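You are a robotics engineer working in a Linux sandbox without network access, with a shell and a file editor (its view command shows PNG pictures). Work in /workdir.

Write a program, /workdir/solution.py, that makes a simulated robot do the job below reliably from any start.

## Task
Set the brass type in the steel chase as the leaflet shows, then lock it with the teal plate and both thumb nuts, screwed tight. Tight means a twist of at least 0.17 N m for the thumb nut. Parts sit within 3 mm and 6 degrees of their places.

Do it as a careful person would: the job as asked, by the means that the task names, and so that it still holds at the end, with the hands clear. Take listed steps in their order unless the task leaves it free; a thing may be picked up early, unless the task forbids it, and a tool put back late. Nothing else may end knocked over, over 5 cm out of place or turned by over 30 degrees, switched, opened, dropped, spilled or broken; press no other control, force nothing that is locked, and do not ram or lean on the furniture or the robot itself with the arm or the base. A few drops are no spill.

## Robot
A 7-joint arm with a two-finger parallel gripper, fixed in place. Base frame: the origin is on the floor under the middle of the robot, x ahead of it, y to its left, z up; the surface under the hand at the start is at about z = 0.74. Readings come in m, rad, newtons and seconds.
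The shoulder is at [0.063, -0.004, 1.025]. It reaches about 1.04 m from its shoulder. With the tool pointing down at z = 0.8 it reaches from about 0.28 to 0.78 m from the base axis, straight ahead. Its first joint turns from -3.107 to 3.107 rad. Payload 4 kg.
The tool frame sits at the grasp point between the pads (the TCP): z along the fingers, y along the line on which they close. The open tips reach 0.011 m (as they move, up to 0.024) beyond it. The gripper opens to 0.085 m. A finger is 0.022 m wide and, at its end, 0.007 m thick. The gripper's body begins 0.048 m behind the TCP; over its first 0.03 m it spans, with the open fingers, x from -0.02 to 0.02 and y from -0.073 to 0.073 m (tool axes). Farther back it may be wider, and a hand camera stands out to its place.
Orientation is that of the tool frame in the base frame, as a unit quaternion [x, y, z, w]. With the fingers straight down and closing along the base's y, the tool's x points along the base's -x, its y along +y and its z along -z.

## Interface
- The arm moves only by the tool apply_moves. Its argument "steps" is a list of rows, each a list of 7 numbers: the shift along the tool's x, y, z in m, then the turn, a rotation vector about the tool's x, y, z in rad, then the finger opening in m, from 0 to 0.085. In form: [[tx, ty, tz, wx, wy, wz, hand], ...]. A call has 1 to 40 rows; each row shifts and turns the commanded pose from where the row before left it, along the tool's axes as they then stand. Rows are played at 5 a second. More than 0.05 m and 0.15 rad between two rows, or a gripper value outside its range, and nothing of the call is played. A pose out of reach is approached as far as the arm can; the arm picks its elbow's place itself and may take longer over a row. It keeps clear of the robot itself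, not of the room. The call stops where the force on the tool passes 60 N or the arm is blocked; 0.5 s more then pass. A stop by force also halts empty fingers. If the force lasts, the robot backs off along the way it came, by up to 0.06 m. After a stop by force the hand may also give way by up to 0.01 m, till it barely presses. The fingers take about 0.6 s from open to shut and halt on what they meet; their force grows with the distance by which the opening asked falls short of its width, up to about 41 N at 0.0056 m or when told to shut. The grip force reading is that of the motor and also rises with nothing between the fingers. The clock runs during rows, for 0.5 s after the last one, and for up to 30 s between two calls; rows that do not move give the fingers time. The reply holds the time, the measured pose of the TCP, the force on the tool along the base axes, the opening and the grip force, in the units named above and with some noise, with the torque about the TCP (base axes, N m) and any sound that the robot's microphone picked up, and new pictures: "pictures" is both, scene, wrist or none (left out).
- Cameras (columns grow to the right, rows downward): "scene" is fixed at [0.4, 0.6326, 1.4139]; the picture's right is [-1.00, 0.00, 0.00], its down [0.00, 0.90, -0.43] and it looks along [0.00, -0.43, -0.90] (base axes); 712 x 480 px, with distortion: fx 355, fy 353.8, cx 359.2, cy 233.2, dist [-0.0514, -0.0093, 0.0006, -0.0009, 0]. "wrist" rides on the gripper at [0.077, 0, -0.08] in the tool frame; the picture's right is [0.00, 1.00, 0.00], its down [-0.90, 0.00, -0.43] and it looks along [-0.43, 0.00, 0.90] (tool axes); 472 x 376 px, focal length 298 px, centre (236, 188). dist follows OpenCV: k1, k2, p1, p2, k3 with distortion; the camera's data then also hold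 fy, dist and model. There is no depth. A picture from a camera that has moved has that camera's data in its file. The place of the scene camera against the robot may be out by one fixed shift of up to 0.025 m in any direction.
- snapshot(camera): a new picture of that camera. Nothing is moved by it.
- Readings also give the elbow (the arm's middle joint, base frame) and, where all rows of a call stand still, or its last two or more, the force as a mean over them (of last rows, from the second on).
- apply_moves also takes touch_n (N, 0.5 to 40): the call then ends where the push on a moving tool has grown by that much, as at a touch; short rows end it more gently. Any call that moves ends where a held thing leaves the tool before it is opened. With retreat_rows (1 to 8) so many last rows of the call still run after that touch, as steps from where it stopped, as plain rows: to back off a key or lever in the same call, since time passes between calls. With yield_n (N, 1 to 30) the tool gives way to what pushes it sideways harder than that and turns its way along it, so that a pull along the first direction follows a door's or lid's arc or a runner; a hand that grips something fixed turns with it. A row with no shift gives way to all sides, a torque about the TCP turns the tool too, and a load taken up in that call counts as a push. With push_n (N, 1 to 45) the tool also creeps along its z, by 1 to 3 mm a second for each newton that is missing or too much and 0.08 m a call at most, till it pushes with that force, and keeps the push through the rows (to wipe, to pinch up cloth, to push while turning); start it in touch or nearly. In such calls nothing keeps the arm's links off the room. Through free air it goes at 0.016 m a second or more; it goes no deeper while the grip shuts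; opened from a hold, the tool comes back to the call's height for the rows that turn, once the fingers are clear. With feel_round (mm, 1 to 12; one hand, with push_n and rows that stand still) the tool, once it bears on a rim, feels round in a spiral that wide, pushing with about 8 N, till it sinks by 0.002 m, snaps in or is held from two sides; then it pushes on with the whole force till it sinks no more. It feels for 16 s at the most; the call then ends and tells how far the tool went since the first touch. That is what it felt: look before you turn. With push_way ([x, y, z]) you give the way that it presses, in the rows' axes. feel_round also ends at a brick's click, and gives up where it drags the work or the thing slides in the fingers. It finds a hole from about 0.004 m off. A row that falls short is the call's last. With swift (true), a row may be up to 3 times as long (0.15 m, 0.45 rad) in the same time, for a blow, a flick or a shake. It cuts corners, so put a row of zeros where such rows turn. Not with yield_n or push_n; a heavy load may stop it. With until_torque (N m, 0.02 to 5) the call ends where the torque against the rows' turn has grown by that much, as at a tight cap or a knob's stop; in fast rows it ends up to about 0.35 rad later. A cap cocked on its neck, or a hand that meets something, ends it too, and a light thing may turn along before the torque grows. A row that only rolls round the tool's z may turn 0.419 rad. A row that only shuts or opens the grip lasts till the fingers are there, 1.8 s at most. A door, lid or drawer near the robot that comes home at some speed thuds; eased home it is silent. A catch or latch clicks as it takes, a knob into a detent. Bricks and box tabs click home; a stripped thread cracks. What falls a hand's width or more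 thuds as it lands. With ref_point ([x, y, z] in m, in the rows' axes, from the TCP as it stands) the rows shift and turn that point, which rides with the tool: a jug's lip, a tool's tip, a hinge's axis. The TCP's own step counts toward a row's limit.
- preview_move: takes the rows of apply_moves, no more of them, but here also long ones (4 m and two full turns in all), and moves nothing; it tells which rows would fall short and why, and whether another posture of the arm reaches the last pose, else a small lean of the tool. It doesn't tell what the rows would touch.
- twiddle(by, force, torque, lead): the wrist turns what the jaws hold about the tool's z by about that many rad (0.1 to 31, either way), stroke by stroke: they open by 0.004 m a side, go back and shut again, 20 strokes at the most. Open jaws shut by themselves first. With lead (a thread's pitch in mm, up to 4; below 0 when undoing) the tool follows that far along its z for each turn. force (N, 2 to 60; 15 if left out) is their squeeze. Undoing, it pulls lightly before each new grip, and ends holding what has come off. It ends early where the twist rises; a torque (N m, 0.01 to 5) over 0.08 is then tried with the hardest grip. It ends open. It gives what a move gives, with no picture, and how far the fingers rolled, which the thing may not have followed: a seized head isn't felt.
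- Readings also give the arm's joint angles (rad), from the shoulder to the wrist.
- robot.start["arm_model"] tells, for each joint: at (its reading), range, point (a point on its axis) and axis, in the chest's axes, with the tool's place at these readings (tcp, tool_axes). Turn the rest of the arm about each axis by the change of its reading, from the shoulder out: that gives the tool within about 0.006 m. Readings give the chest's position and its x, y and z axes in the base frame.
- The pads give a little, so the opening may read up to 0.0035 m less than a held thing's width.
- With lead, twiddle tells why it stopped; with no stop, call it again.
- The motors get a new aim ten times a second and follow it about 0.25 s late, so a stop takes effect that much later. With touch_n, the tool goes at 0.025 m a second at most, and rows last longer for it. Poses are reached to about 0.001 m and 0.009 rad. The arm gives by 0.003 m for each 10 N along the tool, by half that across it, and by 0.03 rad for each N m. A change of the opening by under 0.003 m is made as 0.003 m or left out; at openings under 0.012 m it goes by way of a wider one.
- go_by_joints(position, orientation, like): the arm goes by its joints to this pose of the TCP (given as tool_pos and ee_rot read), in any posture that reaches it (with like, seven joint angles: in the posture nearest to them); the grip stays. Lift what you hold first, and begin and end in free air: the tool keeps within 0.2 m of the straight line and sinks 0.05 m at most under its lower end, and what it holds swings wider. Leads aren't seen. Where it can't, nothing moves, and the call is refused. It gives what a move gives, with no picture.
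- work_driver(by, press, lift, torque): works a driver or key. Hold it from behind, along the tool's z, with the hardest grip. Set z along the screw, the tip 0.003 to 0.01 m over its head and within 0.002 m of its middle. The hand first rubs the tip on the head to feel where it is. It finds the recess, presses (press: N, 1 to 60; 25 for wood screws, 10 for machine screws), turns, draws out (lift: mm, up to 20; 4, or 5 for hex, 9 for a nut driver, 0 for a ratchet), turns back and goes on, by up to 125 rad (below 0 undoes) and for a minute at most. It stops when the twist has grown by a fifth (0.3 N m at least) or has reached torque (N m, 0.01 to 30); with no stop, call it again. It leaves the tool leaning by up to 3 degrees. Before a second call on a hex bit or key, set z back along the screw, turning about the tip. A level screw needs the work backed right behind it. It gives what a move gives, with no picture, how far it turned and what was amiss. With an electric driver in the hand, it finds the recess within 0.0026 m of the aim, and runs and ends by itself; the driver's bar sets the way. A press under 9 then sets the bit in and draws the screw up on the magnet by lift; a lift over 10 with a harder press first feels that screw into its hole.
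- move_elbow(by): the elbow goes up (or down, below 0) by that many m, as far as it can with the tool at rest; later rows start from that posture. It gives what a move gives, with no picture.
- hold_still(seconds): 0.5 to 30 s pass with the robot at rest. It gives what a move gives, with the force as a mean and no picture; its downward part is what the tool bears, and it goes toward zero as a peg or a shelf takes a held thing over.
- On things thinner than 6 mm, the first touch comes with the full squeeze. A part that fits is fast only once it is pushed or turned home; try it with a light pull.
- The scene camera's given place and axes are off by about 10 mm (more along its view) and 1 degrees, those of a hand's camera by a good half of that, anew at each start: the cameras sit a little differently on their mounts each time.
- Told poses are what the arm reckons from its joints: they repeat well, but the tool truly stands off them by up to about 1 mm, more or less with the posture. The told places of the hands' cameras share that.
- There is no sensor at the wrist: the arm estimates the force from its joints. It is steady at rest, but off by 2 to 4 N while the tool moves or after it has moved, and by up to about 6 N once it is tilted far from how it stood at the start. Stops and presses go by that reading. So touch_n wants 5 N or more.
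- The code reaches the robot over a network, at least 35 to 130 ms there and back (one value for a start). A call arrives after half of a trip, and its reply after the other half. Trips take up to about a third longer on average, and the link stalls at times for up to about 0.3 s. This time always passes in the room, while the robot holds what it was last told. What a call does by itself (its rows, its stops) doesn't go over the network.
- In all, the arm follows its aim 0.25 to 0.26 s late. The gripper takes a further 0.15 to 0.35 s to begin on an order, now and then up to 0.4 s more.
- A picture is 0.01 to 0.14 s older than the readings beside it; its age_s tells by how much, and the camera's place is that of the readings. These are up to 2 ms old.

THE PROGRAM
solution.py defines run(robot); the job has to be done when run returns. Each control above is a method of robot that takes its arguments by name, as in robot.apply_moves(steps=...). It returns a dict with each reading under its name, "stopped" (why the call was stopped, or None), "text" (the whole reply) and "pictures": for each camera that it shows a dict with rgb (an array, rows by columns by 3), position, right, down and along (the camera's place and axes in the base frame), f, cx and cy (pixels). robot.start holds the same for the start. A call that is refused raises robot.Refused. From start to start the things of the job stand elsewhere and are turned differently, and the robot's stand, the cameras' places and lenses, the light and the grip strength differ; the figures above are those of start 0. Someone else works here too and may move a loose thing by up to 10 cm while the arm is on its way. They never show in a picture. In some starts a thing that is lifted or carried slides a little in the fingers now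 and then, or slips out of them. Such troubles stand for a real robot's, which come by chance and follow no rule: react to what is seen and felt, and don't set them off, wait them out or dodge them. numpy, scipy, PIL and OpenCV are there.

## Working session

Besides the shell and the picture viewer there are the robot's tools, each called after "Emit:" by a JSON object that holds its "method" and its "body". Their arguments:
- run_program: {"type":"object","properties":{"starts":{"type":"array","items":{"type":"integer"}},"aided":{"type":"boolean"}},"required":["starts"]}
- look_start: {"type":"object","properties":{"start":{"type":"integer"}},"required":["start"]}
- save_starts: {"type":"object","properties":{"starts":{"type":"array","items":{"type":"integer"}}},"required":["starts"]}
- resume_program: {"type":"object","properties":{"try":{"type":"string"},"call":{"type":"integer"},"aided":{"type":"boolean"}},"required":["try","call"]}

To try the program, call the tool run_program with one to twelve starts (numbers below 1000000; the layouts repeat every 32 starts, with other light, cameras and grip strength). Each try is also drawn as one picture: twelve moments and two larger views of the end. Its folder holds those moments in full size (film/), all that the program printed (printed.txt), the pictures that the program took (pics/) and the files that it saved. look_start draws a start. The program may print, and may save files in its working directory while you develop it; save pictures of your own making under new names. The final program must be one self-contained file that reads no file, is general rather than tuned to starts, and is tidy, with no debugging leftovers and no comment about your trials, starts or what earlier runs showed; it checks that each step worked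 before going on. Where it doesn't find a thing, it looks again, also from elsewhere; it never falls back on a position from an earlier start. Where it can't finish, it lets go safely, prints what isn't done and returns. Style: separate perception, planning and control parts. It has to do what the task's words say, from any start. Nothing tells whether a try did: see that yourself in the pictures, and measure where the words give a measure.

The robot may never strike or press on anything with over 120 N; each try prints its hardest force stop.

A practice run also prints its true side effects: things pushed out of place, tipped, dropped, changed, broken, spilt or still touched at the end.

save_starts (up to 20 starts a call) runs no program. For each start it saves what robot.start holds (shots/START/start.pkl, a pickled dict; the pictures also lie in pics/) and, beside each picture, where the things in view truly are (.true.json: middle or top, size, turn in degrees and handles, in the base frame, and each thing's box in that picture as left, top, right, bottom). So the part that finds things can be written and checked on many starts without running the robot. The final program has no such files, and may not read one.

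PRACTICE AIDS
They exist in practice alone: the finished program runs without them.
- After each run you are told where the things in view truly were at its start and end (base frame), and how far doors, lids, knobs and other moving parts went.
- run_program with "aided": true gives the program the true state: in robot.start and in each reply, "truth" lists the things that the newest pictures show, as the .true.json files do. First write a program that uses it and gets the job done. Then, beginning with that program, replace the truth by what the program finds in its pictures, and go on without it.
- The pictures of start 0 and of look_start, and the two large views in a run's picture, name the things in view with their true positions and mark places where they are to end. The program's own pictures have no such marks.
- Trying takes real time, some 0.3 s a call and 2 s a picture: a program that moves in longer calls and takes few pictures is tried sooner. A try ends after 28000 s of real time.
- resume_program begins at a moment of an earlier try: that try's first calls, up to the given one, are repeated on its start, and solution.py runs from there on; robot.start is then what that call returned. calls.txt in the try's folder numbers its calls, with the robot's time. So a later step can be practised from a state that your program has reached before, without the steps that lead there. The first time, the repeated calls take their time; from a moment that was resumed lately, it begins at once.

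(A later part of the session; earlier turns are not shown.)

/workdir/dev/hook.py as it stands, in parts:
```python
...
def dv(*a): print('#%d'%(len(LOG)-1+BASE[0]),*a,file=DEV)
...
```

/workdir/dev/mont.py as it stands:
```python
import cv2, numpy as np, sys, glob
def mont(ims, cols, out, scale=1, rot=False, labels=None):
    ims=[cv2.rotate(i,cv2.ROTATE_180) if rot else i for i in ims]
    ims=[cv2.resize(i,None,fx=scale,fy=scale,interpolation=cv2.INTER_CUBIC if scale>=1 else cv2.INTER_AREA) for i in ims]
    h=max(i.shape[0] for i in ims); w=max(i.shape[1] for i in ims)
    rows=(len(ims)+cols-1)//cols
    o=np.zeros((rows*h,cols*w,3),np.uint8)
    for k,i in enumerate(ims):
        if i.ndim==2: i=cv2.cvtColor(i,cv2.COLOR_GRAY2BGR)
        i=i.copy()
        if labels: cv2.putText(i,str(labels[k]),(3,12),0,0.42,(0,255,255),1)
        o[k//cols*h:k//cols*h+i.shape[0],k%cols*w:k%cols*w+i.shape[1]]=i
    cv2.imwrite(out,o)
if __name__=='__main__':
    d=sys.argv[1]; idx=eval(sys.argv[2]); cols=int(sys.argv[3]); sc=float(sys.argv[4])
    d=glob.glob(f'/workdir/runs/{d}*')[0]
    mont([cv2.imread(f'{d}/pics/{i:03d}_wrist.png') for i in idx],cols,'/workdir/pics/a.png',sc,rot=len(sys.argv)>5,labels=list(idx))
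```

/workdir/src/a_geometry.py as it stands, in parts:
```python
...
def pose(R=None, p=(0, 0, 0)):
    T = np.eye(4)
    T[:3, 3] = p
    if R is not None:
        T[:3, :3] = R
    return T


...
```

Emit:
{"method": "run_program", "body": {"starts": [2,3,4,5,6,7,8,10,12,13,21,30], "aided": true}}

```text
start 2: the program ran to its end; ended at 1675 s after 940 calls; force stops 0; side effects: none; picture: runs/017_start2/film.png
truly, at the start (base frame, m): spacer block middle [0.507, -0.06, 0.756], turned -79.0 degrees; letter k die middle [0.654, 0.445, 0.752], turned 15.0 degrees; letter n die middle [0.552, 0.451, 0.758], turned -94.0 degrees; letter a die middle [0.5, 0.491, 0.758], turned -164.0 degrees; letter h die middle [0.465, 0.407, 0.758], turned -94.0 degrees; letter t die middle [0.601, 0.289, 0.748], turned 93.0 degrees; spacer block middle [0.463, 0.058, 0.75], turned -82.0 degrees; spacer block middle [0.577, -0.005, 0.756], turned -47.0 degrees; heart die middle [0.593, 0.466, 0.758], turned 51.0 degrees; letter u die middle [0.494, 0.451, 0.758], turned -85.0 degrees; letter o die middle [0.641, 0.56, 0.75], turned -24.0 degrees; letter y die middle [0.599, 0.406, 0.758], turned -172.0 degrees; leaf die middle [0.522, 0.549, 0.752], turned -179.0 degrees; spacer block middle [0.543, 0.043, 0.75], turned -46.0 degrees; border die middle [0.559, -0.046, 0.758], turned -16.0 degrees; star die middle [0.501, 0.351, 0.758], turned 120.0 degrees
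truly, at the end (base frame, m): spacer block middle [0.562, 0.137, 0.762], turned -90.0 degrees; letter k die middle [0.6, 0.23, 0.764], turned -90.0 degrees; letter n die middle [0.6, 0.211, 0.764], turned 90.0 degrees; letter a die middle [0.6, 0.191, 0.764], turned -90.0 degrees; letter h die middle [0.6, 0.171, 0.764], turned -90.0 degrees; letter t die middle [0.6, 0.152, 0.764], turned -90.0 degrees; spacer block middle [0.6, 0.137, 0.762], turned 90.0 degrees; spacer block middle [0.562, 0.246, 0.762], turned 90.0 degrees; heart die middle [0.562, 0.231, 0.764], turned -90.0 degrees; letter u die middle [0.562, 0.212, 0.764], turned -90.0 degrees; letter o die middle [0.562, 0.191, 0.764], turned 90.0 degrees; letter y die middle [0.562, 0.171, 0.764], turned -90.0 degrees; leaf die middle [0.562, 0.153, 0.764], turned -90.0 degrees; spacer block middle [0.6, 0.246, 0.762], turned -90.0 degrees; border die middle [0.524, 0.227, 0.764], turned 90.0 degrees; star die middle [0.524, 0.191, 0.764], turned -90.0 degrees
Trouble: the T is not where it was seen
Trouble: the T is not where it was seen
Trouble: the T is not where it was seen
Trouble: the T is not where it was seen
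Trouble: there is no way to take the border
Trouble: there is no way to take the border
Trouble: there is no way to take the border
Trouble: there is no way to take the border
Trouble: there is no clear look at the border
Trouble: the border is not where it was seen
Giving up: no border was found
Not in place: border, plate, nut, nut
calls 941 cpu 143

start 3: the program ran to its end; ended at 1676 s after 738 calls; force stops 0; side effects: none; picture: runs/017_start3/film.png
truly, at the start (base frame, m): spacer block middle [0.468, -0.142, 0.75], turned 60.0 degrees; letter k die middle [0.685, 0.225, 0.752], turned -131.0 degrees; letter n die middle [0.596, 0.213, 0.758], turned -146.0 degrees; letter a die middle [0.601, 0.366, 0.752], turned 160.0 degrees; letter h die middle [0.52, 0.094, 0.754], turned -156.0 degrees; letter t die middle [0.482, 0.161, 0.758], turned 8.0 degrees; spacer block middle [0.465, -0.298, 0.756], turned 122.0 degrees; spacer block middle [0.533, -0.211, 0.756], turned 87.0 degrees; heart die middle [0.547, 0.25, 0.758], turned -131.0 degrees; letter u die middle [0.669, 0.316, 0.751], turned -166.0 degrees; letter o die middle [0.61, 0.307, 0.758], turned -86.0 degrees; letter y die middle [0.558, 0.208, 0.758], turned -9.0 degrees; leaf die middle [0.504, 0.319, 0.758], turned -14.0 degrees; spacer block middle [0.534, -0.157, 0.75], turned 138.0 degrees; border die middle [0.47, -0.197, 0.758], turned -175.0 degrees; star die middle [0.602, 0.093, 0.754], turned -30.0 degrees
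truly, at the end (base frame, m): spacer block middle [0.6, -0.063, 0.762], turned -90.0 degrees; letter k die middle [0.6, 0.03, 0.764], turned -90.0 degrees; letter n die middle [0.6, 0.01, 0.764], turned -90.0 degrees; letter a die middle [0.6, -0.009, 0.764], turned -90.0 degrees; letter h die middle [0.599, -0.029, 0.764], turned 90.0 degrees; letter t die middle [0.6, -0.048, 0.764], turned -90.0 degrees; spacer block middle [0.562, -0.063, 0.762], turned -90.0 degrees; spacer block middle [0.562, 0.046, 0.762], turned -90.0 degrees; heart die middle [0.562, 0.031, 0.764], turned -90.0 degrees; letter u die middle [0.562, 0.012, 0.764], turned -90.0 degrees; letter o die middle [0.562, -0.009, 0.764], turned 90.0 degrees; letter y die middle [0.562, -0.029, 0.764], turned -90.0 degrees; leaf die middle [0.562, -0.047, 0.764], turned -90.0 degrees; spacer block middle [0.6, 0.046, 0.762], turned 90.0 degrees; border die middle [0.524, -0.044, 0.764], turned -90.0 degrees; star die middle [0.524, -0.009, 0.764], turned -90.0 degrees
The type is set and locked.
calls 739 cpu 44

start 4: the program ran to its end; ended at 1965 s after 909 calls; force stops 0; side effects: none; picture: runs/017_start4/film.png
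truly, at the start (base frame, m): spacer block middle [0.574, -0.192, 0.756], turned -95.0 degrees; letter k die middle [0.66, 0.245, 0.758], turned 0.0 degrees; letter n die middle [0.736, 0.277, 0.752], turned 11.0 degrees; letter a die middle [0.544, 0.357, 0.758], turned -93.0 degrees; letter h die middle [0.663, 0.17, 0.758], turned -27.0 degrees; letter t die middle [0.551, 0.164, 0.758], turned 103.0 degrees; spacer block middle [0.515, -0.075, 0.75], turned 122.0 degrees; spacer block middle [0.614, -0.197, 0.756], turned 152.0 degrees; heart die middle [0.637, 0.295, 0.758], turned -1.0 degrees; letter u die middle [0.705, 0.157, 0.755], turned 35.0 degrees; letter o die middle [0.587, 0.399, 0.755], turned -135.0 degrees; letter y die middle [0.626, 0.258, 0.758], turned -156.0 degrees; leaf die middle [0.649, 0.401, 0.752], turned 72.0 degrees; spacer block middle [0.512, -0.202, 0.756], turned -128.0 degrees; border die middle [0.513, -0.246, 0.758], turned 15.0 degrees; star die middle [0.519, 0.111, 0.752], turned -113.0 degrees
truly, at the end (base frame, m): spacer block middle [0.65, 0.096, 0.762], turned 90.0 degrees; letter k die middle [0.65, 0.08, 0.764], turned -90.0 degrees; letter n die middle [0.65, 0.06, 0.764], turned -90.0 degrees; letter a die middle [0.65, 0.041, 0.764], turned -90.0 degrees; letter h die middle [0.65, 0.021, 0.764], turned 90.0 degrees; letter t die middle [0.65, 0.002, 0.764], turned -90.0 degrees; spacer block middle [0.612, -0.014, 0.762], turned -90.0 degrees; spacer block middle [0.65, -0.013, 0.762], turned -90.0 degrees; heart die middle [0.612, 0.081, 0.764], turned -90.0 degrees; letter u die middle [0.612, 0.062, 0.764], turned -90.0 degrees; letter o die middle [0.612, 0.041, 0.764], turned 90.0 degrees; letter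 y die middle [0.612, 0.021, 0.764], turned -90.0 degrees; leaf die middle [0.612, 0.003, 0.764], turned -90.0 degrees; spacer block middle [0.612, 0.096, 0.762], turned 90.0 degrees; border die middle [0.575, 0.006, 0.764], turned -90.0 degrees; star die middle [0.575, 0.041, 0.764], turned -90.0 degrees
Trouble: the spacer slipped out of the fingers
Trouble: the T has slid in the fingers
Trouble: the T slipped out of the fingers
Trouble: the spacer slipped out of the fingers
Trouble: the nut slipped out of the fingers
The type is set and locked.
calls 910 cpu 59

start 5: the program ran to its end; ended at 345 s after 205 calls; force stops 0; side effects: none; picture: runs/017_start5/film.png
truly, at the start (base frame, m): spacer block middle [0.631, -0.143, 0.756], turned -27.0 degrees; letter k die middle [0.787, 0.295, 0.752], turned 109.0 degrees; letter n die middle [0.652, 0.301, 0.758], turned -94.0 degrees; letter a die middle [0.635, 0.35, 0.758], turned -21.0 degrees; letter h die middle [0.573, 0.111, 0.752], turned 91.0 degrees; letter t die middle [0.591, 0.196, 0.758], turned 37.0 degrees; spacer block middle [0.712, -0.1, 0.75], turned 91.0 degrees; spacer block middle [0.579, -0.231, 0.756], turned -134.0 degrees; heart die middle [0.722, 0.297, 0.758], turned -16.0 degrees; letter u die middle [0.549, 0.252, 0.755], turned 131.0 degrees; letter o die middle [0.661, 0.41, 0.752], turned -178.0 degrees; letter y die middle [0.652, 0.245, 0.758], turned -83.0 degrees; leaf die middle [0.612, 0.411, 0.752], turned -52.0 degrees; spacer block middle [0.576, -0.189, 0.756], turned -62.0 degrees; border die middle [0.663, -0.189, 0.758], turned -171.0 degrees; star die middle [0.716, 0.136, 0.75], turned 12.0 degrees
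truly, at the end (base frame, m): spacer block middle [0.7, 0.096, 0.762], turned 91.0 degrees; letter k die middle [0.512, 0.174, 0.752], turned -160.0 degrees; letter n die middle [0.652, 0.301, 0.758], turned -94.0 degrees; letter a die middle [0.635, 0.35, 0.758], turned -21.0 degrees; letter h die middle [0.573, 0.111, 0.752], turned 91.0 degrees; letter t die middle [0.591, 0.196, 0.758], turned 37.0 degrees; spacer block middle [0.536, -0.115, 0.75], turned 80.0 degrees; spacer block middle [0.579, -0.231, 0.756], turned -134.0 degrees; heart die middle [0.722, 0.297, 0.758], turned -16.0 degrees; letter u die middle [0.549, 0.252, 0.755], turned 131.0 degrees; letter o die middle [0.661, 0.41, 0.752], turned -178.0 degrees; letter y die middle [0.652, 0.245, 0.758], turned -83.0 degrees; leaf die middle [0.612, 0.411, 0.752], turned -52.0 degrees; spacer block middle [0.576, -0.189, 0.756], turned -62.0 degrees; border die middle [0.663, -0.189, 0.758], turned -171.0 degrees; star die middle [0.716, 0.136, 0.75], turned 12.0 degrees
Trouble: the spacer slipped out of the fingers
Trouble: the spacer slipped out of the fingers
Trouble: the spot for the K is not free
Trouble: the spot for the K is not free
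Trouble: the spot for the K is not free
Trouble: the spot for the K is not free
Trouble: the spot for the K is not free
Giving up: a part could not be put down
Not in place: K, N, A, H, T, spacer, spacer, heart, U, O, Y, leaf, spacer, border, star, border, plate, nut, nut
calls 206 cpu 24

start 6: the program ran to its end; ended at 2151 s after 1105 calls; force stops 0; side effects: none; picture: runs/017_start6/film.png
truly, at the start (base frame, m): spacer block middle [0.405, 0.006, 0.75], turned -151.0 degrees; letter k die middle [0.629, 0.276, 0.752], turned 33.0 degrees; letter n die middle [0.511, 0.294, 0.758], turned -8.0 degrees; letter a die middle [0.457, 0.345, 0.758], turned 109.0 degrees; letter h die middle [0.516, 0.161, 0.758], turned -80.0 degrees; letter t die middle [0.459, 0.144, 0.752], turned -46.0 degrees; spacer block middle [0.474, -0.145, 0.756], turned -87.0 degrees; spacer block middle [0.441, -0.114, 0.75], turned -14.0 degrees; heart die middle [0.581, 0.303, 0.758], turned 26.0 degrees; letter u die middle [0.604, 0.181, 0.755], turned -142.0 degrees; letter o die middle [0.482, 0.41, 0.75], turned 9.0 degrees; letter y die middle [0.502, 0.245, 0.758], turned -83.0 degrees; leaf die middle [0.567, 0.404, 0.752], turned 87.0 degrees; spacer block middle [0.427, -0.233, 0.756], turned -118.0 degrees; border die middle [0.506, -0.203, 0.758], turned 34.0 degrees; star die middle [0.464, 0.274, 0.758], turned -116.0 degrees
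truly, at the end (base frame, m): spacer block middle [0.404, 0.007, 0.75], turned -151.0 degrees; letter k die middle [0.55, 0.08, 0.764], turned -90.0 degrees; letter n die middle [0.55, 0.061, 0.764], turned 90.0 degrees; letter a die middle [0.55, 0.041, 0.764], turned -90.0 degrees; letter h die middle [0.55, 0.021, 0.764], turned 90.0 degrees; letter t die middle [0.55, 0.002, 0.764], turned -90.0 degrees; spacer block middle [0.55, -0.013, 0.762], turned 90.0 degrees; spacer block middle [0.55, 0.096, 0.762], turned 90.0 degrees; heart die middle [0.512, 0.081, 0.764], turned -90.0 degrees; letter u die middle [0.512, 0.062, 0.764], turned -90.0 degrees; letter o die middle [0.398, 0.413, 0.75], turned 70.0 degrees; letter y die middle [0.502, 0.245, 0.758], turned -83.0 degrees; leaf die middle [0.567, 0.404, 0.752], turned 87.0 degrees; spacer block middle [0.512, 0.096, 0.762], turned -90.0 degrees; border die middle [0.506, -0.203, 0.758], turned 34.0 degrees; star die middle [0.464, 0.274, 0.758], turned -116.0 degrees
Trouble: the spacer slipped out of the fingers
Trouble: the K slipped out of the fingers
Trouble: the spacer slipped out of the fingers
Giving up: the O would not go into its place
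Not in place: O, Y, leaf, spacer, border, star, border, plate, nut, nut
calls 1106 cpu 84

start 7: the program ran to its end; ended at 2229 s after 1007 calls; force stops 0; side effects: none; picture: runs/017_start7/film.png
truly, at the start (base frame, m): spacer block middle [0.43, -0.059, 0.756], turned -173.0 degrees; letter k die middle [0.56, 0.345, 0.758], turned 0.0 degrees; letter n die middle [0.541, 0.382, 0.758], turned 53.0 degrees; letter a die middle [0.52, 0.51, 0.75], turned 68.0 degrees; letter h die middle [0.574, 0.245, 0.755], turned 124.0 degrees; letter t die middle [0.495, 0.259, 0.758], turned -150.0 degrees; spacer block middle [0.472, -0.109, 0.756], turned 168.0 degrees; spacer block middle [0.542, -0.01, 0.75], turned -11.0 degrees; heart die middle [0.631, 0.4, 0.752], turned -122.0 degrees; letter u die middle [0.442, 0.471, 0.758], turned 159.0 degrees; letter o die middle [0.56, 0.457, 0.758], turned -86.0 degrees; letter y die middle [0.502, 0.345, 0.758], turned -83.0 degrees; leaf die middle [0.522, 0.438, 0.758], turned -49.0 degrees; spacer block middle [0.422, -0.122, 0.756], turned -58.0 degrees; border die middle [0.528, -0.128, 0.758], turned -159.0 degrees; star die middle [0.419, 0.232, 0.749], turned -114.0 degrees
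truly, at the end (base frame, m): spacer block middle [0.549, 0.087, 0.762], turned -90.0 degrees; letter k die middle [0.55, 0.179, 0.764], turned -90.0 degrees; letter n die middle [0.55, 0.16, 0.764], turned 90.0 degrees; letter a die middle [0.55, 0.14, 0.764], turned -90.0 degrees; letter h die middle [0.55, 0.12, 0.764], turned -90.0 degrees; letter t die middle [0.55, 0.102, 0.764], turned -90.0 degrees; spacer block middle [0.512, 0.196, 0.762], turned -90.0 degrees; spacer block middle [0.55, 0.196, 0.762], turned 90.0 degrees; heart die middle [0.512, 0.181, 0.764], turned -90.0 degrees; letter u die middle [0.512, 0.162, 0.764], turned -90.0 degrees; letter o die middle [0.512, 0.141, 0.764], turned 90.0 degrees; letter y die middle [0.512, 0.121, 0.764], turned -90.0 degrees; leaf die middle [0.512, 0.102, 0.764], turned -90.0 degrees; spacer block middle [0.512, 0.087, 0.762], turned 90.0 degrees; border die middle [0.475, 0.177, 0.764], turned -90.0 degrees; star die middle [0.474, 0.141, 0.764], turned -90.0 degrees
Trouble: the H slipped out of the fingers
Trouble: the H has slid in the fingers
Trouble: the spacer slipped out of the fingers
Trouble: the spacer slipped out of the fingers
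Trouble: the plate slipped out of the fingers
Trouble: the plate slipped out of the fingers
Trouble: the nut slipped out of the fingers
The type is set and locked.
calls 1008 cpu 65

start 8: the program ran to its end; ended at 1859 s after 786 calls; force stops 0; side effects: none; picture: runs/017_start8/film.png
truly, at the start (base frame, m): spacer block middle [0.544, -0.195, 0.756], turned 17.0 degrees; letter k die middle [0.542, 0.315, 0.758], turned 63.0 degrees; letter n die middle [0.676, 0.306, 0.752], turned 104.0 degrees; letter a die middle [0.564, 0.36, 0.758], turned -98.0 degrees; letter h die middle [0.617, 0.2, 0.758], turned -130.0 degrees; letter t die middle [0.488, 0.191, 0.758], turned -11.0 degrees; spacer block middle [0.467, -0.074, 0.75], turned 138.0 degrees; spacer block middle [0.484, -0.197, 0.756], turned -117.0 degrees; heart die middle [0.603, 0.261, 0.758], turned 175.0 degrees; letter u die middle [0.487, 0.33, 0.758], turned 4.0 degrees; letter o die middle [0.61, 0.357, 0.758], turned -86.0 degrees; letter y die middle [0.552, 0.245, 0.758], turned -83.0 degrees; leaf die middle [0.601, 0.401, 0.754], turned -30.0 degrees; spacer block middle [0.492, -0.245, 0.756], turned -171.0 degrees; border die middle [0.493, -0.128, 0.758], turned -44.0 degrees; star die middle [0.557, 0.165, 0.758], turned -28.0 degrees
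truly, at the end (base frame, m): spacer block middle [0.6, -0.014, 0.762], turned 90.0 degrees; letter k die middle [0.6, 0.079, 0.764], turned -90.0 degrees; letter n die middle [0.6, 0.06, 0.764], turned -90.0 degrees; letter a die middle [0.6, 0.04, 0.764], turned -90.0 degrees; letter h die middle [0.6, 0.02, 0.764], turned -90.0 degrees; letter t die middle [0.6, 0.002, 0.764], turned -90.0 degrees; spacer block middle [0.6, 0.096, 0.762], turned -90.0 degrees; spacer block middle [0.561, -0.013, 0.762], turned 90.0 degrees; heart die middle [0.562, 0.081, 0.764], turned -90.0 degrees; letter u die middle [0.562, 0.062, 0.764], turned -90.0 degrees; letter o die middle [0.562, 0.041, 0.764], turned 90.0 degrees; letter y die middle [0.562, 0.021, 0.764], turned -90.0 degrees; leaf die middle [0.562, 0.003, 0.764], turned -90.0 degrees; spacer block middle [0.562, 0.096, 0.762], turned -90.0 degrees; border die middle [0.524, 0.077, 0.764], turned 90.0 degrees; star die middle [0.524, 0.041, 0.764], turned -90.0 degrees
Trouble: the spacer slipped out of the fingers
Trouble: the leaf slipped out of the fingers
Trouble: the leaf slipped out of the fingers
The type is set and locked.
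calls 787 cpu 52

start 10: the program ran to its end; ended at 1873 s after 845 calls; force stops 0; side effects: none; picture: runs/017_start10/film.png
truly, at the start (base frame, m): spacer block middle [0.53, -0.106, 0.756], turned 76.0 degrees; letter k die middle [0.64, 0.366, 0.758], turned 6.0 degrees; letter n die middle [0.602, 0.367, 0.758], turned -15.0 degrees; letter a die middle [0.489, 0.509, 0.75], turned 111.0 degrees; letter h die middle [0.614, 0.291, 0.758], turned 24.0 degrees; letter t die middle [0.534, 0.305, 0.758], turned -23.0 degrees; spacer block middle [0.514, -0.013, 0.75], turned -19.0 degrees; spacer block middle [0.472, -0.092, 0.756], turned -84.0 degrees; heart die middle [0.572, 0.418, 0.758], turned 123.0 degrees; letter u die middle [0.448, 0.333, 0.755], turned 34.0 degrees; letter o die middle [0.571, 0.459, 0.758], turned -173.0 degrees; letter y die middle [0.622, 0.406, 0.758], turned 30.0 degrees; leaf die middle [0.572, 0.511, 0.752], turned -37.0 degrees; spacer block middle [0.483, -0.058, 0.756], turned 48.0 degrees; border die middle [0.578, -0.065, 0.758], turned -92.0 degrees; star die middle [0.494, 0.245, 0.752], turned 109.0 degrees
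truly, at the end (base frame, m): spacer block middle [0.562, 0.196, 0.762], turned -90.0 degrees; letter k die middle [0.6, 0.18, 0.764], turned -90.0 degrees; letter n die middle [0.599, 0.16, 0.764], turned 90.0 degrees; letter a die middle [0.599, 0.141, 0.764], turned -90.0 degrees; letter h die middle [0.599, 0.121, 0.764], turned 90.0 degrees; letter t die middle [0.599, 0.102, 0.764], turned -90.0 degrees; spacer block middle [0.6, 0.196, 0.762], turned 90.0 degrees; spacer block middle [0.561, 0.087, 0.762], turned 90.0 degrees; heart die middle [0.562, 0.181, 0.764], turned -90.0 degrees; letter u die middle [0.562, 0.162, 0.764], turned -90.0 degrees; letter o die middle [0.561, 0.141, 0.764], turned -90.0 degrees; letter y die middle [0.562, 0.121, 0.764], turned -90.0 degrees; leaf die middle [0.562, 0.103, 0.764], turned -90.0 degrees; spacer block middle [0.599, 0.087, 0.762], turned -90.0 degrees; border die middle [0.524, 0.177, 0.764], turned 90.0 degrees; star die middle [0.524, 0.142, 0.764], turned -90.0 degrees
Trouble: the H is not where it was seen
Trouble: the O slipped out of the fingers
Trouble: the Y slipped out of the fingers
The type is set and locked.
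calls 846 cpu 58

start 12: the program ran to its end; ended at 1666 s after 754 calls; force stops 0; side effects: none; picture: runs/017_start12/film.png
truly, at the start (base frame, m): spacer block middle [0.665, -0.158, 0.756], turned 114.0 degrees; letter k die middle [0.644, 0.293, 0.758], turned 99.0 degrees; letter n die middle [0.717, 0.287, 0.75], turned -6.0 degrees; letter a die middle [0.544, 0.407, 0.758], turned -93.0 degrees; letter h die middle [0.639, 0.194, 0.752], turned 98.0 degrees; letter t die middle [0.549, 0.324, 0.758], turned -159.0 degrees; spacer block middle [0.522, -0.141, 0.756], turned -111.0 degrees; spacer block middle [0.608, -0.2, 0.756], turned -114.0 degrees; heart die middle [0.736, 0.362, 0.752], turned 41.0 degrees; letter u die middle [0.502, 0.314, 0.755], turned 56.0 degrees; letter o die middle [0.59, 0.451, 0.755], turned -134.0 degrees; letter y die middle [0.685, 0.353, 0.758], turned -157.0 degrees; leaf die middle [0.602, 0.407, 0.758], turned 90.0 degrees; spacer block middle [0.595, -0.151, 0.756], turned 21.0 degrees; border die middle [0.604, -0.092, 0.758], turned 170.0 degrees; star die middle [0.513, 0.109, 0.752], turned -143.0 degrees
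truly, at the end (base frame, m): spacer block middle [0.612, 0.146, 0.762], turned -90.0 degrees; letter k die middle [0.65, 0.13, 0.764], turned -90.0 degrees; letter n die middle [0.65, 0.11, 0.764], turned -90.0 degrees; letter a die middle [0.65, 0.091, 0.764], turned -90.0 degrees; letter h die middle [0.65, 0.071, 0.764], turned -90.0 degrees; letter t die middle [0.65, 0.052, 0.764], turned -90.0 degrees; spacer block middle [0.65, 0.037, 0.762], turned 90.0 degrees; spacer block middle [0.612, 0.037, 0.762], turned 89.0 degrees; heart die middle [0.612, 0.131, 0.764], turned -90.0 degrees; letter u die middle [0.612, 0.112, 0.764], turned -90.0 degrees; letter o die middle [0.612, 0.091, 0.764], turned 90.0 degrees; letter y die middle [0.612, 0.071, 0.764], turned -90.0 degrees; leaf die middle [0.612, 0.053, 0.764], turned -90.0 degrees; spacer block middle [0.65, 0.146, 0.762], turned 90.0 degrees; border die middle [0.574, 0.127, 0.764], turned -90.0 degrees; star die middle [0.574, 0.091, 0.764], turned -90.0 degrees
The type is set and locked.
calls 755 cpu 44

start 13: the program ran to its end; ended at 2029 s after 912 calls; force stops 0; side effects: none; picture: runs/017_start13/film.png
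truly, at the start (base frame, m): spacer block middle [0.554, -0.113, 0.75], turned -32.0 degrees; letter k die middle [0.719, 0.311, 0.749], turned 166.0 degrees; letter n die middle [0.717, 0.271, 0.75], turned 73.0 degrees; letter a die middle [0.561, 0.383, 0.758], turned -3.0 degrees; letter h die middle [0.52, 0.284, 0.758], turned 65.0 degrees; letter t die middle [0.573, 0.243, 0.758], turned -108.0 degrees; spacer block middle [0.594, -0.231, 0.756], turned -144.0 degrees; spacer block middle [0.665, -0.25, 0.756], turned 101.0 degrees; heart die middle [0.648, 0.279, 0.758], turned -67.0 degrees; letter u die middle [0.705, 0.159, 0.752], turned 178.0 degrees; letter o die middle [0.647, 0.345, 0.758], turned 38.0 degrees; letter y die middle [0.66, 0.239, 0.758], turned -46.0 degrees; leaf die middle [0.669, 0.415, 0.752], turned 69.0 degrees; spacer block middle [0.53, -0.195, 0.756], turned -100.0 degrees; border die middle [0.623, -0.101, 0.75], turned 0.0 degrees; star die middle [0.513, 0.117, 0.752], turned -45.0 degrees
truly, at the end (base frame, m): spacer block middle [0.65, 0.096, 0.762], turned 90.0 degrees; letter k die middle [0.65, 0.08, 0.764], turned -90.0 degrees; letter n die middle [0.65, 0.06, 0.764], turned -90.0 degrees; letter a die middle [0.65, 0.041, 0.764], turned -90.0 degrees; letter h die middle [0.65, 0.021, 0.764], turned 90.0 degrees; letter t die middle [0.65, 0.002, 0.764], turned -90.0 degrees; spacer block middle [0.612, 0.096, 0.762], turned 90.0 degrees; spacer block middle [0.612, -0.013, 0.762], turned -90.0 degrees; heart die middle [0.612, 0.081, 0.764], turned -90.0 degrees; letter u die middle [0.612, 0.062, 0.764], turned -90.0 degrees; letter o die middle [0.612, 0.041, 0.764], turned 90.0 degrees; letter y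 die middle [0.612, 0.021, 0.764], turned -90.0 degrees; leaf die middle [0.612, 0.003, 0.764], turned -90.0 degrees; spacer block middle [0.65, -0.013, 0.762], turned 90.0 degrees; border die middle [0.574, 0.006, 0.764], turned -90.0 degrees; star die middle [0.575, 0.041, 0.764], turned -90.0 degrees
Trouble: the K slipped out of the fingers
Trouble: the Y slipped out of the fingers
Trouble: the border has slid in the fingers
Trouble: the border has slid in the fingers
The type is set and locked.
calls 913 cpu 57

start 21: the program ran to its end; ended at 1575 s after 697 calls; force stops 0; side effects: none; picture: runs/017_start21/film.png
truly, at the start (base frame, m): spacer block middle [0.535, -0.002, 0.75], turned -170.0 degrees; letter k die middle [0.601, 0.339, 0.758], turned -174.0 degrees; letter n die middle [0.674, 0.35, 0.752], turned -66.0 degrees; letter a die middle [0.492, 0.495, 0.756], turned 30.0 degrees; letter h die middle [0.584, 0.269, 0.758], turned -36.0 degrees; letter t die middle [0.47, 0.231, 0.752], turned -98.0 degrees; spacer block middle [0.474, 0.023, 0.75], turned 102.0 degrees; spacer block middle [0.468, -0.116, 0.756], turned -174.0 degrees; heart die middle [0.61, 0.401, 0.758], turned -96.0 degrees; letter u die middle [0.468, 0.419, 0.758], turned -86.0 degrees; letter o die middle [0.602, 0.482, 0.758], turned -115.0 degrees; letter y die middle [0.55, 0.409, 0.758], turned 1.0 degrees; leaf die middle [0.552, 0.457, 0.758], turned 90.0 degrees; spacer block middle [0.469, 0.0, 0.75], turned -158.0 degrees; border die middle [0.578, -0.065, 0.758], turned -92.0 degrees; star die middle [0.622, 0.278, 0.758], turned 165.0 degrees
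truly, at the end (base frame, m): spacer block middle [0.6, 0.196, 0.762], turned -90.0 degrees; letter k die middle [0.6, 0.18, 0.764], turned -90.0 degrees; letter n die middle [0.6, 0.16, 0.764], turned -90.0 degrees; letter a die middle [0.6, 0.141, 0.764], turned -90.0 degrees; letter h die middle [0.599, 0.121, 0.764], turned 90.0 degrees; letter t die middle [0.599, 0.102, 0.764], turned -90.0 degrees; spacer block middle [0.599, 0.087, 0.762], turned -90.0 degrees; spacer block middle [0.562, 0.087, 0.762], turned -90.0 degrees; heart die middle [0.562, 0.181, 0.764], turned -90.0 degrees; letter u die middle [0.562, 0.162, 0.764], turned -90.0 degrees; letter o die middle [0.562, 0.141, 0.764], turned -90.0 degrees; letter y die middle [0.562, 0.121, 0.764], turned -90.0 degrees; leaf die middle [0.562, 0.103, 0.764], turned -90.0 degrees; spacer block middle [0.562, 0.196, 0.762], turned -90.0 degrees; border die middle [0.524, 0.177, 0.764], turned 90.0 degrees; star die middle [0.524, 0.141, 0.764], turned -90.0 degrees
The type is set and locked.
calls 698 cpu 42

start 30: the program ran to its end; ended at 1835 s after 819 calls; force stops 0; side effects: none; picture: runs/017_start30/film.png
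truly, at the start (base frame, m): spacer block middle [0.621, -0.248, 0.756], turned 179.0 degrees; letter k die middle [0.73, 0.197, 0.752], turned -49.0 degrees; letter n die middle [0.648, 0.243, 0.758], turned 179.0 degrees; letter a die middle [0.566, 0.335, 0.758], turned 111.0 degrees; letter h die middle [0.611, 0.136, 0.758], turned 40.0 degrees; letter t die middle [0.517, 0.209, 0.758], turned -54.0 degrees; spacer block middle [0.644, -0.16, 0.747], turned -89.0 degrees; spacer block middle [0.532, -0.208, 0.756], turned -113.0 degrees; heart die middle [0.704, 0.237, 0.754], turned -83.0 degrees; letter u die middle [0.499, 0.251, 0.755], turned 53.0 degrees; letter o die middle [0.66, 0.307, 0.758], turned -86.0 degrees; letter y die middle [0.602, 0.195, 0.758], turned -83.0 degrees; leaf die middle [0.674, 0.351, 0.754], turned 27.0 degrees; spacer block middle [0.514, -0.124, 0.75], turned 168.0 degrees; border die middle [0.596, -0.282, 0.758], turned -3.0 degrees; star die middle [0.652, 0.108, 0.758], turned 12.0 degrees
truly, at the end (base frame, m): spacer block middle [0.612, 0.046, 0.762], turned 90.0 degrees; letter k die middle [0.65, 0.03, 0.764], turned -90.0 degrees; letter n die middle [0.65, 0.01, 0.764], turned -90.0 degrees; letter a die middle [0.65, -0.009, 0.764], turned -90.0 degrees; letter h die middle [0.65, -0.029, 0.764], turned 90.0 degrees; letter t die middle [0.65, -0.048, 0.764], turned -90.0 degrees; spacer block middle [0.612, -0.063, 0.762], turned 90.0 degrees; spacer block middle [0.65, -0.063, 0.762], turned 90.0 degrees; heart die middle [0.612, 0.031, 0.764], turned -90.0 degrees; letter u die middle [0.612, 0.012, 0.764], turned -90.0 degrees; letter o die middle [0.612, -0.009, 0.764], turned 90.0 degrees; letter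 y die middle [0.612, -0.029, 0.764], turned -90.0 degrees; leaf die middle [0.612, -0.047, 0.764], turned -90.0 degrees; spacer block middle [0.65, 0.046, 0.762], turned -90.0 degrees; border die middle [0.574, 0.027, 0.764], turned 90.0 degrees; star die middle [0.574, -0.009, 0.764], turned -90.0 degrees
Trouble: the spacer is not where it was seen
The type is set and locked.
calls 820 cpu 49
```

```bash
cd /workdir; cat > dev/dv.sh <<'E'
#!/bin/bash
# dv.sh run from to
awk -v a=$2 -v b=$3 '{n=substr($1,2)+0; if(n>=a && n<=b) print}' /workdir/runs/$1/dev.txt | grep -v "check [0-9]* True" | sed 's/the commanded pose[^F]*F/F/; s/the force on the tool changed by as much as was asked/touch/; s/stopped in row/row/; s/  */ /g' | cut -c1-${4:-170}
E
chmod +x dev/dv.sh; dev/dv.sh 017_start5 130 210; echo; dev/dv.sh 017_start6 560 680
```

```text
#131 took w20.1 [-0.2 0. -0.3] [-0. 0. 0.] F [ 0.7 -2.3 1.9]
#132 STOP bring row 7: the held thing left the tool; F [-1.2, -2.5, 0.6] p [656.3 -44.1 823. ]
#133 MISHAP the spacer slipped out of the fingers
#133 search [656.2 -44.1 823. ]
#142 found ['spacer@[ 535 -114 750] t0f', 'spacer@[653 -71 762] t0f']
#142 == place 0 spacer cpu 22
#149 examine spacer@[699 97 762] t0 -> None d 
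#149 == place 0 spacer cpu 22
#155 examine spacer@[653 -71 762] t0f -> spacer@[653 -71 762] t0f d [ 0.2 -0.2 0. ]
#157 hover [ 0.3 -0.1 0. ] [ 0. -0. -0.1] lean 0 spare 12
#161 took w20.1 [-0.5 0. 0.3] [-0. -0.1 0. ] F [ 0.2 -0.9 -1.5]
#163 bring hold [ 0. -0. 0.9] [ 0. -0.1 -0. ] chase [ 0.3 -0.3 0. ] [-0. 0. 0.2]
#168 let go F [ 0.3 -4.1 0.8] p [699.8 90.6 786.6]
#171 == place 1 K cpu 23
#178 examine K@[786 296 751] t0f -> K@[786 296 751] t0f d [ 0. -0.5 0. ]
#180 hover [0.1 0.4 0. ] [-0. -0. 0.] lean 11 spare 12
#184 took w18.4 [ 0. 0.8 -0.3] [ 0.1 -0. -0. ] F [-2.1 -1.4 0.1]
#186 STOP put_down row 10: touch; F [-1.0, -1.6, 1.1] p [511.5 338.4 784.6]
#186 MISHAP the spot for the K is not free
#190 STOP put_down row 10: touch; F [-1.7, -1.1, 1.2] p [511.9 339.8 784.3]
#193 STOP put_down row 10: touch; F [-0.9, -1.6, 1.4] p [508.6 378.3 784.1]
#197 STOP put_down row 10: touch; F [-1.5, -1.0, 1.3] p [509.8 412.5 784.4]
#200 STOP put_down row 10: touch; F [-1.5, -1.8, 1.6] p [512.5 170.9 784.2]
#201 STOP None row 3: touch; F [-1.7, -1.8, 1.3] p [512.6 171. 784.2]
#201 let go F [-1.7 -1.8 1.3] p [512.6 171. 784.2]

#562 examine K?@[398 413 749] t90f -> K?@[398 413 751] t180f d [-0.2 0.2 1.5]
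#564 hover [0. 0. 0.] [0. 0. 0.] lean 39 spare 15
#568 took w21.1 [-0.8 0. 0. ] [ 0. -0.2 -0. ] F [-1.3 0.7 -2.9]
#570 let go F [-2.7 -0.8 4.8] p [413.5 408.2 768.5]
#572 put K?@[398 413 749] t90f lean 49
#572 == place 10 O cpu 45
#582 examine K?@[398 413 749] t90f -> K?@[399 413 751] t180f d [1.6 0.1 2.3]
#585 hover [0. 0. 0.] [0. 0. 0.] lean 50 spare 15
#589 took w21.1 [ 0. 0.1 -0.7] [ 0.2 -0. -0. ] F [-1.4 -2.3 -4. ]
#592 let go F [-2.3 -2.4 10.1] p [383.9 414.2 771.1]
#594 put K?@[398 413 749] t90f lean 40
#594 == place 10 O cpu 47
#604 examine K?@[398 413 749] t90f -> K?@[399 412 751] t180f d [ 1.4 -0.7 1.5]
#607 hover [0. 0. 0.] [0. 0. 0.] lean 39 spare 15
#611 took w21.1 [-0.9 0. -0. ] [-0. -0.3 -0. ] F [ 0.5 -1.1 -0.1]
#614 let go F [-3.6 -2.5 7. ] p [412.6 407.3 769.8]
#616 put K?@[398 413 749] t90f lean 49
#616 == place 10 O cpu 49
#627 examine K?@[398 413 749] t90f -> K?@[398 412 751] t180f d [ 0.7 -0.7 2.3]
#630 hover [0. 0. 0.] [0. 0. 0.] lean 50 spare 15
#634 took w20.9 [ 0. -0.4 0.7] [-0.3 -0. 0. ] F [-3.6 -1.6 -2.8]
#637 let go F [-1.3 -3. 9.2] p [382. 415.7 771.6]
#639 put K?@[398 413 749] t90f lean 39
#639 == place 10 O cpu 51
#649 examine K?@[398 413 749] t90f -> K?@[398 413 751] t180f d [-0.1 0.5 1.5]
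#652 hover [0. 0. 0.] [0. 0. 0.] lean 39 spare 15
#656 took w21.1 [0.2 0. 0.2] [-0. -0.1 -0. ] F [ 0.2 -0.8 -2.7]
#658 let go F [-3.3 -2.8 5.1] p [413.9 407.1 770. ]
#660 put K?@[398 413 749] t90f lean 49
#660 == place 10 O cpu 52
#673 examine K?@[398 413 749] t90f -> K?@[400 412 751] t180f d [ 2.3 -0.5 2.3]
#676 hover [0. 0. 0.] [0. 0. 0.] lean 49 spare 15
#680 took w21.1 [ 0. -1.3 -0. ] [-0. 0. 0.] F [-2.6 -0.8 -3. ]
```

```bash
cd /workdir; dev/dv.sh 017_start2 0 70 900; grep -n "MISHAP" runs/017_start2/dev.txt | cut -c1-80
```

```text
#0 BYJOINTS [ 0.5 0.2 -0.2 1.5 0.1 1.4 2.4]
#34 sweep
53:#244  MISHAP the T is not where it was seen
58:#266  MISHAP the T is not where it was seen
63:#288  MISHAP the T is not where it was seen
68:#310  MISHAP the T is not where it was seen
146:#591  MISHAP there is no way to take the border
179:#707  MISHAP there is no way to take the border
184:#723  MISHAP there is no way to take the border
245:#875  MISHAP there is no way to take the border
267:#925  MISHAP there is no clear look at the border
272:#934  MISHAP the border is not where it was seen
```

```bash
cd /workdir; wc -l src/*.py dev/hook.py dev/lib.py; cat dev/dv.sh; ls runs | tail -30
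```

```text
   260 src/a_geometry.py
   169 src/b_shapes.py
   261 src/c_camera.py
   186 src/d_bench.py
   530 src/e_parts.py
   141 src/f_paths.py
   347 src/g_grasps.py
    76 src/h_arm.py
   297 src/i_hand.py
   271 src/j_job.py
    72 dev/hook.py
    68 dev/lib.py
  2678 total
#!/bin/bash
# dv.sh run from to
awk -v a=$2 -v b=$3 '{n=substr($1,2)+0; if(n>=a && n<=b) print}' /workdir/runs/$1/dev.txt | grep -v "check [0-9]* True" | sed 's/the commanded pose[^F]*F/F/; s/the force on the tool changed by as much as was asked/touch/; s/stopped in row/row/; s/  */ /g' | cut -c1-${4:-170}
009_start1
009_start11
009_start15
009_start17
009_start18
009_start27
009_start45
009_start62
009_start9
010_start0
011_start0
012_start0
013_start0
014_start0
015_start0
015_start1
015_start9
016_start0
017_start10
017_start12
017_start13
017_start2
017_start21
017_start3
017_start30
017_start4
017_start5
017_start6
017_start7
017_start8
```

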